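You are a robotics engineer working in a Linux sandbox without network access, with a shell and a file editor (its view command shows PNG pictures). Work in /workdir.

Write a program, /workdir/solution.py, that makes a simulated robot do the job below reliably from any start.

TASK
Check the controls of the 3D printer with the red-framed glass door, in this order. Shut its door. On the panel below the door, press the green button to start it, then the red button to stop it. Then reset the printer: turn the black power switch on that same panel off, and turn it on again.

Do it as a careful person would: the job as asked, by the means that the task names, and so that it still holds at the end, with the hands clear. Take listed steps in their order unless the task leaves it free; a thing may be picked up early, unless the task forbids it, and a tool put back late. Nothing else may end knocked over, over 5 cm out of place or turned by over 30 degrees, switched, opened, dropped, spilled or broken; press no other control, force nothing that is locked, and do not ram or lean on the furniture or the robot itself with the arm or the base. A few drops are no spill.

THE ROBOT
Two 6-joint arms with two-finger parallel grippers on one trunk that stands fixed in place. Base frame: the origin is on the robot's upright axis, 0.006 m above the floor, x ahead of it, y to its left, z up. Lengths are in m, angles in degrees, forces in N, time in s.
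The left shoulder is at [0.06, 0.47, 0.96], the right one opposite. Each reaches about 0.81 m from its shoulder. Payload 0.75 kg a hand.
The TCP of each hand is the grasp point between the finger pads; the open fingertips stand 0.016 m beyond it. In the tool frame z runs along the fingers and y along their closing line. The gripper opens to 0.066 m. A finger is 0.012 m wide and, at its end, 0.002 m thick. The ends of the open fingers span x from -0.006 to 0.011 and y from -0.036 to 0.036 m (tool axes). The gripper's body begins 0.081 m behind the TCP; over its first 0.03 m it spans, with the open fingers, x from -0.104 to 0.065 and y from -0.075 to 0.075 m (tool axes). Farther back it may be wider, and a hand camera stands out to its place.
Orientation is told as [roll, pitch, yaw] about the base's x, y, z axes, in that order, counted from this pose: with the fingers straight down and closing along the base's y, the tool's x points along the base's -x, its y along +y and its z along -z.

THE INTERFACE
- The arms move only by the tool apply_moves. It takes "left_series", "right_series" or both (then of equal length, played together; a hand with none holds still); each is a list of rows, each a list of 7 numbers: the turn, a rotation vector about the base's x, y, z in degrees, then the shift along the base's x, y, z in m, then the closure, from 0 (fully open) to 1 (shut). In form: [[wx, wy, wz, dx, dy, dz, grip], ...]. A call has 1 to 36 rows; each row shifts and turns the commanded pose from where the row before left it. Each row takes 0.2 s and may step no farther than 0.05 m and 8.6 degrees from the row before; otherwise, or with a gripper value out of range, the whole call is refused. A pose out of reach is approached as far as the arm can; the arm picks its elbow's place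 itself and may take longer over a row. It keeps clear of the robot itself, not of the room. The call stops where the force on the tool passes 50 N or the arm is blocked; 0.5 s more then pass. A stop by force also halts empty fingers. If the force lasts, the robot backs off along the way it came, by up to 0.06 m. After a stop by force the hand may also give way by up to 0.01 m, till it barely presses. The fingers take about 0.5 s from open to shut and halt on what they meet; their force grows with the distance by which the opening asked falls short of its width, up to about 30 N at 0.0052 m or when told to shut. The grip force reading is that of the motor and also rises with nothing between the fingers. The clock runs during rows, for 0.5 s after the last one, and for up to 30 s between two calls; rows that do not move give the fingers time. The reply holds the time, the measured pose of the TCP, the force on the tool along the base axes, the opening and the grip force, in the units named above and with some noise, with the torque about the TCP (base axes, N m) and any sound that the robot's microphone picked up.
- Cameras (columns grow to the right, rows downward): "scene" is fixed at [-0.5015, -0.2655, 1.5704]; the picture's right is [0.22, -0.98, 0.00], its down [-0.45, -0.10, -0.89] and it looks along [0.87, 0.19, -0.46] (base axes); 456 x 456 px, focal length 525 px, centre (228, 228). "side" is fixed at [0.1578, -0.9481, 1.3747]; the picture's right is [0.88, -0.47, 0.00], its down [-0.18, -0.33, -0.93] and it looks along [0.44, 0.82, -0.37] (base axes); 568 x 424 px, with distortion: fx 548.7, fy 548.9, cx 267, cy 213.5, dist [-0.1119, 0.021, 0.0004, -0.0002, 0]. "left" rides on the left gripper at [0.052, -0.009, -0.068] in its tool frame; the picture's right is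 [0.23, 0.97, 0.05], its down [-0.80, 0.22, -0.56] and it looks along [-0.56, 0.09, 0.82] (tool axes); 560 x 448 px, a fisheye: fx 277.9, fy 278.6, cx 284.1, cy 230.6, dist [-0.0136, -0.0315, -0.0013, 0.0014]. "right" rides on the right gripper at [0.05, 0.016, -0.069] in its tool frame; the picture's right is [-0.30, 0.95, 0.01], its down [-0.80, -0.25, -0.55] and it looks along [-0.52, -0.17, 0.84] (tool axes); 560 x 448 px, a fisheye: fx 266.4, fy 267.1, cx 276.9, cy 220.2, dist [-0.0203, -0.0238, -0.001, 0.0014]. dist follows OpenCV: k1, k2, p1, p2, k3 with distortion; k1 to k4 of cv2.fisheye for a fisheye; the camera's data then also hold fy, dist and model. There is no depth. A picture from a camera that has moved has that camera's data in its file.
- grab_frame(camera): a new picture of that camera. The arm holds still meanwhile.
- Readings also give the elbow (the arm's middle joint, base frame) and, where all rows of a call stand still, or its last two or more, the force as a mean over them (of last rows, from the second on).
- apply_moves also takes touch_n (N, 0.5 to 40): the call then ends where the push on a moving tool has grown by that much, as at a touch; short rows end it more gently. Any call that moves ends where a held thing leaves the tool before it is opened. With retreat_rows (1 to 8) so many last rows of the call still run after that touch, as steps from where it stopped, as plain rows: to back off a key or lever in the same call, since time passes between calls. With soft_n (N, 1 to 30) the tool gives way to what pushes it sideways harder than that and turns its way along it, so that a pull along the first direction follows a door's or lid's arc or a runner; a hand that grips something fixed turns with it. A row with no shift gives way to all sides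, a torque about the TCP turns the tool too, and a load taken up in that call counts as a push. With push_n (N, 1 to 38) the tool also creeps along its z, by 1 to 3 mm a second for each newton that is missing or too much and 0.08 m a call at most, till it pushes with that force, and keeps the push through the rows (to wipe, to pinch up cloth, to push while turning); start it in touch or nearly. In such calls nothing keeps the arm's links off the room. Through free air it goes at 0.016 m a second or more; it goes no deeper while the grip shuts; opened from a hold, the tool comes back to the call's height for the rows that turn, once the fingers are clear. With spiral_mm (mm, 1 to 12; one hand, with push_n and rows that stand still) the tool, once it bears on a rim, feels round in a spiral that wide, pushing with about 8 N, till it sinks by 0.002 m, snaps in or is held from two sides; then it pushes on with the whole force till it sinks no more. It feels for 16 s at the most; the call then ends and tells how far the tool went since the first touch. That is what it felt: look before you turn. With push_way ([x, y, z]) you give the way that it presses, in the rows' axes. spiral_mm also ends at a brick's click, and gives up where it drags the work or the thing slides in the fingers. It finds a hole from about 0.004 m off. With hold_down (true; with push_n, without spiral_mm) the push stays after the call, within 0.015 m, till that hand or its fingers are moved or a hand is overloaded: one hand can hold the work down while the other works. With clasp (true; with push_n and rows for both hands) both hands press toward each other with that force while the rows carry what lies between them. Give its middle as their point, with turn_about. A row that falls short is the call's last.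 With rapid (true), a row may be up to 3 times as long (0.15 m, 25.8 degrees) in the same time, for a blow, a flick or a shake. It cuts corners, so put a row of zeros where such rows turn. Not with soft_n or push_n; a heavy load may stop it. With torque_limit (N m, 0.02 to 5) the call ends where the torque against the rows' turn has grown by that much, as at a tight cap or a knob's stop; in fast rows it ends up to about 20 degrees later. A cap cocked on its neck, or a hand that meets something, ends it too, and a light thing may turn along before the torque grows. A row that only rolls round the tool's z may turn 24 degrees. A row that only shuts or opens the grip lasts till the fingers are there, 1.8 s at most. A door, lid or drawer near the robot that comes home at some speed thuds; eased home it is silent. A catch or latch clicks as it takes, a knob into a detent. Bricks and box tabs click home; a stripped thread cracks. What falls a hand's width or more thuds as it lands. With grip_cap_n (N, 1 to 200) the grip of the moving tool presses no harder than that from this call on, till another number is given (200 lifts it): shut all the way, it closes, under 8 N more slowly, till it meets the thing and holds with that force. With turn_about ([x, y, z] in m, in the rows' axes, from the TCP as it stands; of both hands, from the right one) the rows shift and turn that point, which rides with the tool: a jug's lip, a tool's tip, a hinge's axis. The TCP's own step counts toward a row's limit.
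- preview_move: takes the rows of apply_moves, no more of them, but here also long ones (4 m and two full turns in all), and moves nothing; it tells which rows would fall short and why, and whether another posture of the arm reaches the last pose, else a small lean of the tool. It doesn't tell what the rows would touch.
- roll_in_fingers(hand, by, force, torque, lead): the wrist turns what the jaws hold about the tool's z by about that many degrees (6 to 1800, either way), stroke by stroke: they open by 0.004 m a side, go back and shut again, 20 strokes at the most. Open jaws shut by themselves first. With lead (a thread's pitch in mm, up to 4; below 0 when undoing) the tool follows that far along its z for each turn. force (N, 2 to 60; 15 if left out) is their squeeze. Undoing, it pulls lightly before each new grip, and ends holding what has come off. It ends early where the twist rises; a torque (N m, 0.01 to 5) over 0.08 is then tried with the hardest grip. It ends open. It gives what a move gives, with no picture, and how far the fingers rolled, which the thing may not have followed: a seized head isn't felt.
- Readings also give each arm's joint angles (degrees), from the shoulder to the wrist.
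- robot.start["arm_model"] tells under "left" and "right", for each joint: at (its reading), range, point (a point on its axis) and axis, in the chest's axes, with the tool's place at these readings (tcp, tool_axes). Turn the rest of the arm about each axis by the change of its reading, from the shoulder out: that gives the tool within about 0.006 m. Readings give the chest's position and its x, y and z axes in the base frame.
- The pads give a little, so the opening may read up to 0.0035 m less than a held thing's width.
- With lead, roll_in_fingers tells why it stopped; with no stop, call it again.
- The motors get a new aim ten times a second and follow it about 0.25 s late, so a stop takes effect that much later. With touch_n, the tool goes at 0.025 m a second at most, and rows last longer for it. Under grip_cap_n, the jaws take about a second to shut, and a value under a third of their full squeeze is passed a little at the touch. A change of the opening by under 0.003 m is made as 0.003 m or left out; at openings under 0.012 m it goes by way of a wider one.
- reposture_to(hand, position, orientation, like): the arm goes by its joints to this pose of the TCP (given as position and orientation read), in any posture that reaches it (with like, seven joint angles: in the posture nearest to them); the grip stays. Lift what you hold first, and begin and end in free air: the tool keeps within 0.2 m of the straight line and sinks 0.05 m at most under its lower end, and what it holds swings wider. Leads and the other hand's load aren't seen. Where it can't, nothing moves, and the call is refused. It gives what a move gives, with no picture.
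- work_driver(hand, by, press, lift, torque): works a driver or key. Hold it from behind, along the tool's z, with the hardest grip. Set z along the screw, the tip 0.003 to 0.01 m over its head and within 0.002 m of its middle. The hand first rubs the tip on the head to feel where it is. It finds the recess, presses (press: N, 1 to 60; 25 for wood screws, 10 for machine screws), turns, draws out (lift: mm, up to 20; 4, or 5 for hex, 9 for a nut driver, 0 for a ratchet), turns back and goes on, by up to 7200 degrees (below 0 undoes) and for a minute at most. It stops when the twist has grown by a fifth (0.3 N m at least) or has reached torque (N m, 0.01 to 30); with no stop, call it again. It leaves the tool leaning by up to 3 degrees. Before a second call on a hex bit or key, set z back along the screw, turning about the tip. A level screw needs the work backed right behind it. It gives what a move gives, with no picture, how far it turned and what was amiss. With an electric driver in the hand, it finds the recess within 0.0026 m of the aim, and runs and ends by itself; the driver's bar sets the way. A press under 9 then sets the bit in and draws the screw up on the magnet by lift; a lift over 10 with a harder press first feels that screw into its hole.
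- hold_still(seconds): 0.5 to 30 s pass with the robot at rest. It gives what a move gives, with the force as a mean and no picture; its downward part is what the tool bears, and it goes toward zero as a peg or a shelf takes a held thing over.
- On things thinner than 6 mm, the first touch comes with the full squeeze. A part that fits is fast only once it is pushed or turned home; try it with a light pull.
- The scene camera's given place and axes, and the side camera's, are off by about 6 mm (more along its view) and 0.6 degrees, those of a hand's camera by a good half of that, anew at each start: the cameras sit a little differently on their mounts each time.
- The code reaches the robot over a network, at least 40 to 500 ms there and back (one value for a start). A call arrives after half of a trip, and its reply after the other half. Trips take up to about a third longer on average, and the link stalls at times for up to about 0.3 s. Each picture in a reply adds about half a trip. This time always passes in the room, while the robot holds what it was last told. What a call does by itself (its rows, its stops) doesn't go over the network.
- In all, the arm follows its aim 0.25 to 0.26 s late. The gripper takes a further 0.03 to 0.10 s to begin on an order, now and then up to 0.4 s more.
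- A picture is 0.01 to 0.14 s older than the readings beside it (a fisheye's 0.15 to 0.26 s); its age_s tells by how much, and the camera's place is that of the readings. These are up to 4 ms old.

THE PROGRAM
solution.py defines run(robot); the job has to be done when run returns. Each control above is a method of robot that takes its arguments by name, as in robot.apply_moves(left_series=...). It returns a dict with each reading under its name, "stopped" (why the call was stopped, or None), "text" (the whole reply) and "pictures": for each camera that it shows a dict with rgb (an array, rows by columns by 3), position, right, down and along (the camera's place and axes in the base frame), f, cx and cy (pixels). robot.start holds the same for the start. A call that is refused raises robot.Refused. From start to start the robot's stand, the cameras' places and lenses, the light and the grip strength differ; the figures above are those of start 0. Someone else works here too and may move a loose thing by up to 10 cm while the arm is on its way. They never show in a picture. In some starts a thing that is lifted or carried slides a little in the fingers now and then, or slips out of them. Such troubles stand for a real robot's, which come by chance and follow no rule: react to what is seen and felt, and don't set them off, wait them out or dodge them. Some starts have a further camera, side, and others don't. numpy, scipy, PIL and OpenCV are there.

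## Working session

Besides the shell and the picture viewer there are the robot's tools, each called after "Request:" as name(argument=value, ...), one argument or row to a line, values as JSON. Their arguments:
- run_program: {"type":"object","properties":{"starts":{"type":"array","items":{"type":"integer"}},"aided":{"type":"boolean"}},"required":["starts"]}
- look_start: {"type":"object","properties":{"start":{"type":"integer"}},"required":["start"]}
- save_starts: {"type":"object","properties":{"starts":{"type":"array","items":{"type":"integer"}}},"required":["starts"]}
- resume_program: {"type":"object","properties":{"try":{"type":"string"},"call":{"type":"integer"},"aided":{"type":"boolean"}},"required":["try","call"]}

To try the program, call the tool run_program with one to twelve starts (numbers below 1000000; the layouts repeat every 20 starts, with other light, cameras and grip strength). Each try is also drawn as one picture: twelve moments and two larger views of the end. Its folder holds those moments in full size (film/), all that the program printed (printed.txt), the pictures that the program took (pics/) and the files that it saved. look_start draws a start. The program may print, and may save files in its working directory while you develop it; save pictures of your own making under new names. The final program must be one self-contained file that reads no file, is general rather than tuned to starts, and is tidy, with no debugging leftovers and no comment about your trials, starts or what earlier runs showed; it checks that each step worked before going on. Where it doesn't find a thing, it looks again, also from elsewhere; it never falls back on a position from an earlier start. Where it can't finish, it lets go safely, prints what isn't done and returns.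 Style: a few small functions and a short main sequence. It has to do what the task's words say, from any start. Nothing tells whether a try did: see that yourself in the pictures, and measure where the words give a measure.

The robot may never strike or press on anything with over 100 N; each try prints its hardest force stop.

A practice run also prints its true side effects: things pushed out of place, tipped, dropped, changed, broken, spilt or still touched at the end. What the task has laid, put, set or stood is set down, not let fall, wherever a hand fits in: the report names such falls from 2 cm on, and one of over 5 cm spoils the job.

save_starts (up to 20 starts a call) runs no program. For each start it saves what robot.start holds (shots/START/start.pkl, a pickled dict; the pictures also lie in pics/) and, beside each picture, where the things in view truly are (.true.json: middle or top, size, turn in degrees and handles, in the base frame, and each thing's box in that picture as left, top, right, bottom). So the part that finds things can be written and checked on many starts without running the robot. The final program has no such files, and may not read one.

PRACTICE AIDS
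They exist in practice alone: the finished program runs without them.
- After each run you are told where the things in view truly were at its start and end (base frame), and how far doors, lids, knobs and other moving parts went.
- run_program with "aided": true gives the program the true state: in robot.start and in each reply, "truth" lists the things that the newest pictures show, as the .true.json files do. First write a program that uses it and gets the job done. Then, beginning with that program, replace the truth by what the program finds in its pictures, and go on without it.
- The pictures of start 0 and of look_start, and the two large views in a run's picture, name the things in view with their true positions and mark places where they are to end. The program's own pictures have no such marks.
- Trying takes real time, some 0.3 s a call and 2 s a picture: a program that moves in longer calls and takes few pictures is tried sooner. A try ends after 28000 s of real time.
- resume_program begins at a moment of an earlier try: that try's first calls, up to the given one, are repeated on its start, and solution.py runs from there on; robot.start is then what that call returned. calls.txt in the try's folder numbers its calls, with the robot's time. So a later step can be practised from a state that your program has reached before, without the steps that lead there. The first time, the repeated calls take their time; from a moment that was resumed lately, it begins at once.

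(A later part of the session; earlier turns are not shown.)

Request:
run_program(
  starts=[210,211,212,213,214,215,216,217,218,219],
)

```text
start 210: the program ran to its end; ended at 250 s after 158 calls; force stops 0; side effects: none; picture: runs/027_start210/film.png
truly, at the start (base frame, m): test printer door middle [0.479, 0.046, 1.091], turned to 73.5 degrees (shut 0.0, open 110.0); test printer print cube button middle [0.676, -0.113, 0.864], slid to -0.0 (shut 0.0, open 0.004); test printer stop button middle [0.674, -0.181, 0.864], slid to -0.0 (shut 0.0, open 0.004); test printer power switch middle [0.664, -0.248, 0.864], turned to 90.0 degrees (shut 0.0, open 90.0)
truly, at the end (base frame, m): test printer door middle [0.69, -0.11, 1.091], turned to 0.0 degrees (shut 0.0, open 110.0); test printer print cube button middle [0.676, -0.113, 0.864], slid to -0.0 (shut 0.0, open 0.004); test printer stop button middle [0.674, -0.181, 0.864], slid to -0.0 (shut 0.0, open 0.004); test printer power switch middle [0.664, -0.248, 0.864], turned to 89.5 degrees (shut 0.0, open 90.0)
truly, parts that move: test printer door turns from 0 (shut) to 110 (open) degrees: 73.5 at the start, 0 to 73.5 on the way, 0 at the end; test printer print cube button slides from 0 (shut) to 4 (open) mm: -0 at the start, -0 to 4 on the way, -0 at the end; test printer stop button slides from 0 (shut) to 4 (open) mm: -0 at the start, -0 to 4 on the way, -0 at the end; test printer power switch turns from 0 (shut) to 90 (open) degrees: 90 at the start, -0 to 90 on the way, 89.5 at the end; test printer print head slides from 0 (shut) to 260 (open) mm: 0 at the start, 0 to 0 on the way, 0 at the end

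start 211: the program ran to its end; ended at 241 s after 153 calls; force stops 0; side effects: none; picture: runs/027_start211/film.png
truly, at the start (base frame, m): test printer door middle [0.392, 0.202, 1.095], turned to 67.0 degrees (shut 0.0, open 110.0); test printer print cube button middle [0.576, 0.059, 0.868], slid to -0.0 (shut 0.0, open 0.004); test printer stop button middle [0.572, -0.008, 0.868], slid to -0.0 (shut 0.0, open 0.004); test printer power switch middle [0.559, -0.075, 0.868], turned to 90.0 degrees (shut 0.0, open 90.0)
truly, at the end (base frame, m): test printer door middle [0.59, 0.063, 1.095], turned to -0.0 degrees (shut 0.0, open 110.0); test printer print cube button middle [0.576, 0.059, 0.868], slid to -0.0 (shut 0.0, open 0.004); test printer stop button middle [0.572, -0.008, 0.868], slid to -0.0 (shut 0.0, open 0.004); test printer power switch middle [0.559, -0.075, 0.868], turned to 90.0 degrees (shut 0.0, open 90.0); filament spool middle [0.603, -0.488, 0.851], turned 87.0 degrees
truly, parts that move: test printer door turns from 0 (shut) to 110 (open) degrees: 67 at the start, -0 to 67 on the way, -0 at the end; test printer print cube button slides from 0 (shut) to 4 (open) mm: -0 at the start, -0 to 4 on the way, -0 at the end; test printer stop button slides from 0 (shut) to 4 (open) mm: -0 at the start, -0 to 4 on the way, -0 at the end; test printer power switch turns from 0 (shut) to 90 (open) degrees: 90 at the start, -0 to 90 on the way, 90 at the end; test printer print head slides from 0 (shut) to 260 (open) mm: 0 at the start, 0 to 0 on the way, 0 at the end

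start 212: the program ran to its end; ended at 258 s after 162 calls; force stops 0; side effects: none; picture: runs/027_start212/film.png
truly, at the start (base frame, m): test printer door middle [0.356, 0.138, 1.091], turned to 81.6 degrees (shut 0.0, open 110.0); test printer print cube button middle [0.548, -0.064, 0.864], slid to -0.0 (shut 0.0, open 0.004); test printer stop button middle [0.541, -0.131, 0.864], slid to -0.0 (shut 0.0, open 0.004); test printer power switch middle [0.526, -0.198, 0.864], turned to 90.0 degrees (shut 0.0, open 90.0); viewing booth lamp dial middle [0.622, 0.774, 1.269], turned to 0.0 degrees (shut 0.0, open 150.0)
truly, at the end (base frame, m): test printer door middle [0.561, -0.061, 1.091], turned to -0.0 degrees (shut 0.0, open 110.0); test printer print cube button middle [0.548, -0.064, 0.864], slid to -0.0 (shut 0.0, open 0.004); test printer stop button middle [0.541, -0.131, 0.864], slid to -0.0 (shut 0.0, open 0.004); test printer power switch middle [0.526, -0.198, 0.864], turned to 90.0 degrees (shut 0.0, open 90.0); viewing booth lamp dial middle [0.622, 0.774, 1.269], turned to 0.0 degrees (shut 0.0, open 150.0); filament spool middle [0.581, -0.597, 0.847], turned 76.0 degrees
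truly, parts that move: test printer door turns from 0 (shut) to 110 (open) degrees: 81.6 at the start, -0 to 81.6 on the way, -0 at the end; test printer print cube button slides from 0 (shut) to 4 (open) mm: -0 at the start, -0 to 4 on the way, -0 at the end; test printer stop button slides from 0 (shut) to 4 (open) mm: -0 at the start, -0 to 4 on the way, -0 at the end; test printer power switch turns from 0 (shut) to 90 (open) degrees: 90 at the start, -0 to 90 on the way, 90 at the end; viewing booth lamp dial turns from 0 (shut) to 150 (open) degrees: 0 at the start, 0 to 0 on the way, 0 at the end; test printer print head slides from 0 (shut) to 260 (open) mm: 0 at the start, 0 to 0 on the way, 0 at the end

start 213: the program ran to its end; ended at 290 s after 165 calls; force stops 0; side effects: none; picture: runs/027_start213/film.png
truly, at the start (base frame, m): test printer door middle [0.36, 0.178, 1.098], turned to 79.1 degrees (shut 0.0, open 110.0); test printer print cube button middle [0.568, 0.004, 0.87], slid to -0.0 (shut 0.0, open 0.004); test printer stop button middle [0.569, -0.063, 0.87], slid to -0.0 (shut 0.0, open 0.004); test printer power switch middle [0.56, -0.131, 0.87], turned to 90.0 degrees (shut 0.0, open 90.0)
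truly, at the end (base frame, m): test printer door middle [0.581, 0.009, 1.098], turned to 0.0 degrees (shut 0.0, open 110.0); test printer print cube button middle [0.568, 0.004, 0.87], slid to -0.0 (shut 0.0, open 0.004); test printer stop button middle [0.569, -0.063, 0.87], slid to -0.0 (shut 0.0, open 0.004); test printer power switch middle [0.56, -0.131, 0.87], turned to 90.0 degrees (shut 0.0, open 90.0)
truly, parts that move: test printer door turns from 0 (shut) to 110 (open) degrees: 79.1 at the start, 0 to 79.1 on the way, 0 at the end; test printer print cube button slides from 0 (shut) to 4 (open) mm: -0 at the start, -0 to 4 on the way, -0 at the end; test printer stop button slides from 0 (shut) to 4 (open) mm: -0 at the start, -0 to 4 on the way, -0 at the end; test printer power switch turns from 0 (shut) to 90 (open) degrees: 90 at the start, -0 to 90 on the way, 90 at the end; test printer print head slides from 0 (shut) to 260 (open) mm: 0 at the start, 0 to 0 on the way, 0 at the end

start 214: the program ran to its end; ended at 251 s after 153 calls; force stops 0; side effects: none; picture: runs/027_start214/film.png
truly, at the start (base frame, m): test printer door middle [0.525, -0.301, 1.105], turned to 71.3 degrees (shut 0.0, open 110.0); test printer print cube button middle [0.589, -0.539, 0.878], slid to -0.0 (shut 0.0, open 0.004); test printer stop button middle [0.547, -0.592, 0.878], slid to -0.0 (shut 0.0, open 0.004); test printer power switch middle [0.497, -0.639, 0.878], turned to 90.0 degrees (shut 0.0, open 90.0)
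truly, at the end (base frame, m): test printer door middle [0.602, -0.544, 1.105], turned to -0.0 degrees (shut 0.0, open 110.0); test printer print cube button middle [0.589, -0.539, 0.878], slid to -0.0 (shut 0.0, open 0.004); test printer stop button middle [0.547, -0.592, 0.878], slid to -0.0 (shut 0.0, open 0.004); test printer power switch middle [0.497, -0.639, 0.878], turned to 90.0 degrees (shut 0.0, open 90.0)
truly, parts that move: test printer door turns from 0 (shut) to 110 (open) degrees: 71.3 at the start, -0 to 71.3 on the way, -0 at the end; test printer print cube button slides from 0 (shut) to 4 (open) mm: -0 at the start, -0 to 4 on the way, -0 at the end; test printer stop button slides from 0 (shut) to 4 (open) mm: -0 at the start, -0 to 4 on the way, -0 at the end; test printer power switch turns from 0 (shut) to 90 (open) degrees: 90 at the start, -0 to 90 on the way, 90 at the end; test printer print head slides from 0 (shut) to 260 (open) mm: 0 at the start, 0 to 0 on the way, 0 at the end

start 215: the program ran to its end; ended at 263 s after 148 calls; force stops 0; side effects: none; picture: runs/027_start215/film.png
truly, at the start (base frame, m): test printer door middle [0.556, -0.348, 1.1], turned to 59.4 degrees (shut 0.0, open 110.0); test printer print cube button middle [0.607, -0.549, 0.873], slid to -0.0 (shut 0.0, open 0.004); test printer stop button middle [0.559, -0.596, 0.873], slid to -0.0 (shut 0.0, open 0.004); test printer power switch middle [0.505, -0.638, 0.873], turned to 90.0 degrees (shut 0.0, open 90.0)
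truly, at the end (base frame, m): test printer door middle [0.619, -0.555, 1.1], turned to -0.0 degrees (shut 0.0, open 110.0); test printer print cube button middle [0.607, -0.549, 0.873], slid to -0.0 (shut 0.0, open 0.004); test printer stop button middle [0.559, -0.596, 0.873], slid to -0.0 (shut 0.0, open 0.004); test printer power switch middle [0.505, -0.638, 0.873], turned to 90.0 degrees (shut 0.0, open 90.0)
truly, parts that move: test printer door turns from 0 (shut) to 110 (open) degrees: 59.4 at the start, 0 to 59.4 on the way, -0 at the end; test printer print cube button slides from 0 (shut) to 4 (open) mm: -0 at the start, -0 to 4 on the way, -0 at the end; test printer stop button slides from 0 (shut) to 4 (open) mm: -0 at the start, -0 to 4 on the way, -0 at the end; test printer power switch turns from 0 (shut) to 90 (open) degrees: 90 at the start, -0 to 90 on the way, 90 at the end; test printer print head slides from 0 (shut) to 260 (open) mm: 0 at the start, 0 to 0 on the way, 0 at the end

start 216: the program ran to its end; ended at 275 s after 144 calls; force stops 0; side effects: none; picture: runs/027_start216/film.png
truly, at the start (base frame, m): test printer door middle [0.495, -0.173, 1.098], turned to 54.4 degrees (shut 0.0, open 110.0); test printer print cube button middle [0.57, -0.348, 0.871], slid to -0.0 (shut 0.0, open 0.004); test printer stop button middle [0.528, -0.401, 0.871], slid to -0.0 (shut 0.0, open 0.004); test printer power switch middle [0.478, -0.448, 0.871], turned to 90.0 degrees (shut 0.0, open 90.0)
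truly, at the end (base frame, m): test printer door middle [0.583, -0.353, 1.098], turned to 0.0 degrees (shut 0.0, open 110.0); test printer print cube button middle [0.57, -0.348, 0.871], slid to -0.0 (shut 0.0, open 0.004); test printer stop button middle [0.528, -0.401, 0.871], slid to -0.0 (shut 0.0, open 0.004); test printer power switch middle [0.478, -0.448, 0.871], turned to 90.0 degrees (shut 0.0, open 90.0)
truly, parts that move: test printer door turns from 0 (shut) to 110 (open) degrees: 54.4 at the start, 0 to 54.4 on the way, 0 at the end; test printer print cube button slides from 0 (shut) to 4 (open) mm: -0 at the start, -0 to 4 on the way, -0 at the end; test printer stop button slides from 0 (shut) to 4 (open) mm: -0 at the start, -0 to 4 on the way, -0 at the end; test printer power switch turns from 0 (shut) to 90 (open) degrees: 90 at the start, -0 to 90 on the way, 90 at the end; test printer print head slides from 0 (shut) to 260 (open) mm: 0 at the start, 0 to 0 on the way, 0 at the end

start 217: the program ran to its end; ended at 256 s after 167 calls; force stops 0; side effects: none; picture: runs/027_start217/film.png
truly, at the start (base frame, m): test printer door middle [0.399, 0.235, 1.099], turned to 89.2 degrees (shut 0.0, open 110.0); test printer print cube button middle [0.604, 0.015, 0.872], slid to -0.0 (shut 0.0, open 0.004); test printer stop button middle [0.602, -0.052, 0.872], slid to -0.0 (shut 0.0, open 0.004); test printer power switch middle [0.591, -0.12, 0.872], turned to 90.0 degrees (shut 0.0, open 90.0)
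truly, at the end (base frame, m): test printer door middle [0.618, 0.019, 1.099], turned to -0.0 degrees (shut 0.0, open 110.0); test printer print cube button middle [0.604, 0.015, 0.872], slid to -0.0 (shut 0.0, open 0.004); test printer stop button middle [0.602, -0.052, 0.872], slid to -0.0 (shut 0.0, open 0.004); test printer power switch middle [0.591, -0.12, 0.872], turned to 90.0 degrees (shut 0.0, open 90.0)
truly, parts that move: test printer door turns from 0 (shut) to 110 (open) degrees: 89.2 at the start, -0 to 89.2 on the way, -0 at the end; test printer print cube button slides from 0 (shut) to 4 (open) mm: -0 at the start, -0 to 4 on the way, -0 at the end; test printer stop button slides from 0 (shut) to 4 (open) mm: -0 at the start, -0 to 4 on the way, -0 at the end; test printer power switch turns from 0 (shut) to 90 (open) degrees: 90 at the start, -0 to 90 on the way, 90 at the end; test printer print head slides from 0 (shut) to 260 (open) mm: 0 at the start, 0 to 0 on the way, 0 at the end

start 218: the program ran to its end; ended at 253 s after 166 calls; force stops 0; side effects: none; picture: runs/027_start218/film.png
truly, at the start (base frame, m): test printer door middle [0.383, 0.213, 1.102], turned to 84.1 degrees (shut 0.0, open 110.0); test printer print cube button middle [0.585, 0.011, 0.875], slid to -0.0 (shut 0.0, open 0.004); test printer stop button middle [0.582, -0.057, 0.875], slid to -0.0 (shut 0.0, open 0.004); test printer power switch middle [0.57, -0.124, 0.875], turned to 90.0 degrees (shut 0.0, open 90.0)
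truly, at the end (base frame, m): test printer door middle [0.598, 0.014, 1.102], turned to 0.0 degrees (shut 0.0, open 110.0); test printer print cube button middle [0.585, 0.011, 0.875], slid to -0.0 (shut 0.0, open 0.004); test printer stop button middle [0.582, -0.057, 0.875], slid to -0.0 (shut 0.0, open 0.004); test printer power switch middle [0.57, -0.124, 0.875], turned to 90.0 degrees (shut 0.0, open 90.0)
truly, parts that move: test printer door turns from 0 (shut) to 110 (open) degrees: 84.1 at the start, 0 to 84.1 on the way, 0 at the end; test printer print cube button slides from 0 (shut) to 4 (open) mm: -0 at the start, -0 to 4 on the way, -0 at the end; test printer stop button slides from 0 (shut) to 4 (open) mm: -0 at the start, -0 to 4 on the way, -0 at the end; test printer power switch turns from 0 (shut) to 90 (open) degrees: 90 at the start, -0 to 90 on the way, 90 at the end; test printer print head slides from 0 (shut) to 260 (open) mm: 0 at the start, 0 to 0 on the way, 0 at the end

start 219: the program ran to its end; ended at 268 s after 164 calls; force stops 0; side effects: none; picture: runs/027_start219/film.png
truly, at the start (base frame, m): test printer door middle [0.386, 0.199, 1.097], turned to 80.9 degrees (shut 0.0, open 110.0); test printer print cube button middle [0.584, 0.005, 0.869], slid to -0.0 (shut 0.0, open 0.004); test printer stop button middle [0.58, -0.062, 0.869], slid to -0.0 (shut 0.0, open 0.004); test printer power switch middle [0.567, -0.129, 0.869], turned to 90.0 degrees (shut 0.0, open 90.0)
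truly, at the end (base frame, m): test printer door middle [0.597, 0.009, 1.097], turned to -0.0 degrees (shut 0.0, open 110.0); test printer print cube button middle [0.584, 0.005, 0.869], slid to -0.0 (shut 0.0, open 0.004); test printer stop button middle [0.58, -0.062, 0.869], slid to -0.0 (shut 0.0, open 0.004); test printer power switch middle [0.567, -0.129, 0.869], turned to 90.0 degrees (shut 0.0, open 90.0)
truly, parts that move: test printer door turns from 0 (shut) to 110 (open) degrees: 80.9 at the start, -0 to 80.9 on the way, -0 at the end; test printer print cube button slides from 0 (shut) to 4 (open) mm: -0 at the start, -0 to 4 on the way, -0 at the end; test printer stop button slides from 0 (shut) to 4 (open) mm: -0 at the start, -0 to 4 on the way, -0 at the end; test printer power switch turns from 0 (shut) to 90 (open) degrees: 90 at the start, -0 to 90 on the way, 90 at the end; test printer print head slides from 0 (shut) to 260 (open) mm: 0 at the start, 0 to 0 on the way, 0 at the end
```

```bash
cd /workdir && cat runs/02[67]_start*/printed.txt | wc -c; cmp solution.py runs/027_start219/solution.py && echo "same as tested"; grep -n -E "open\(|say\(|pickle|truth|Spy|print\(" solution.py; grep -n "#" solution.py
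```

```text
0
same as tested
799:        print(f"Not done: {', '.join(to_do)}. Reason: {trouble}.")
13:# The printer's axes start at the foot of the door's hinge: x into the printer, y to the left, z up.
14:# The door's axes are the same when it is shut. Lengths are in m, angles in degrees.
213:# The arm
217:# The outline of a finger's end as the hand's camera sees it, in the tool's axes, from the fingertip.
220:# Balls (x, y, z, radius) around the shut hand in the tool's axes; all but the fingers' have room to spare.
229:# The bench, all that stands on it, and the wall at its right end, in the printer's axes.
231:# The door's leaf and its handle, in the door's axes.
268:        # Where friction leaves each joint, counted from its command, after it has turned down and up.
407:# The panel
537:# The job
```

View /workdir/runs/027_start216/film.png

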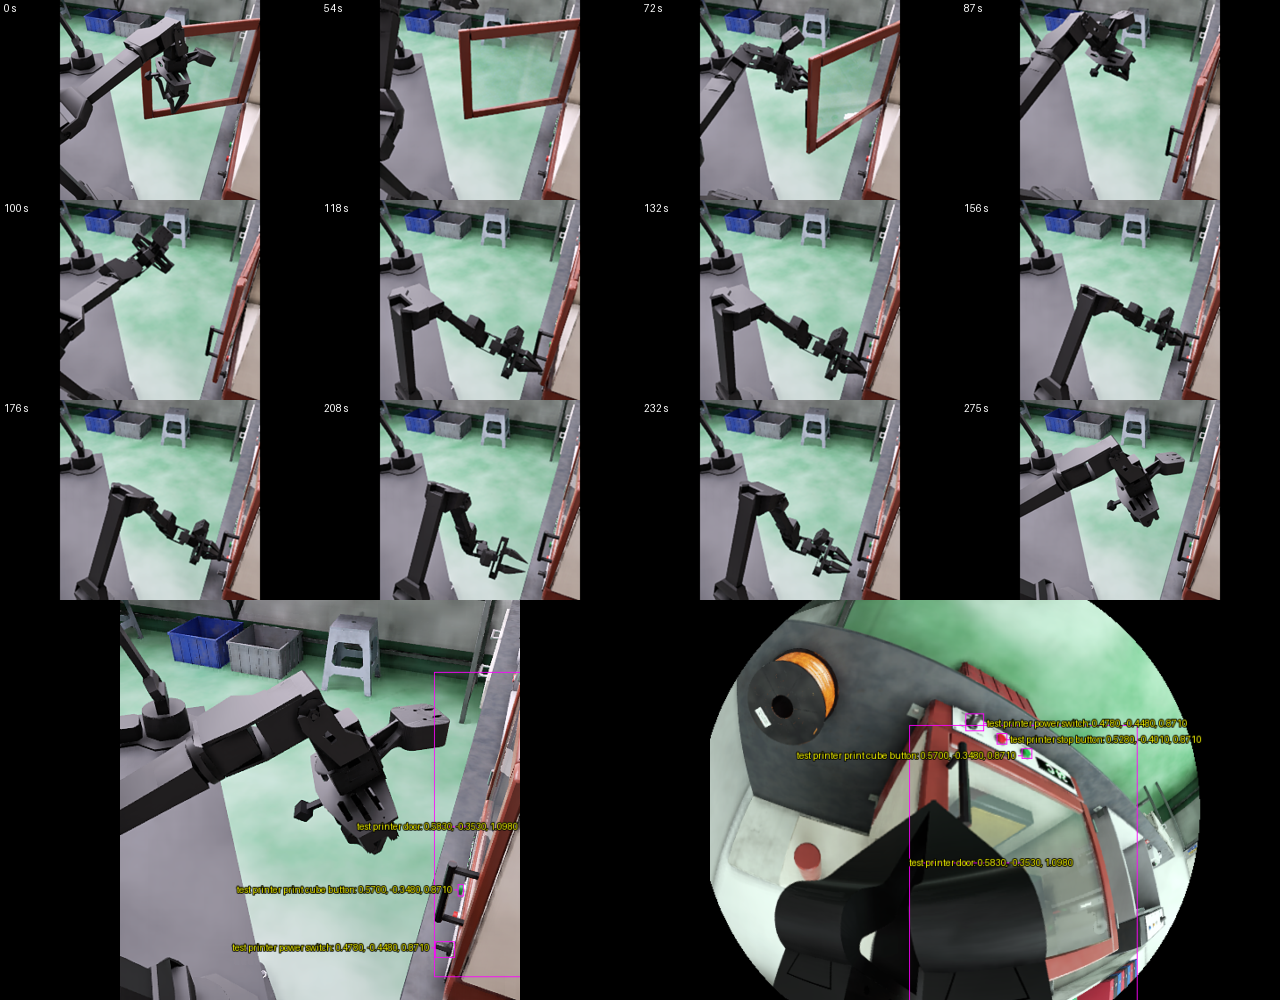

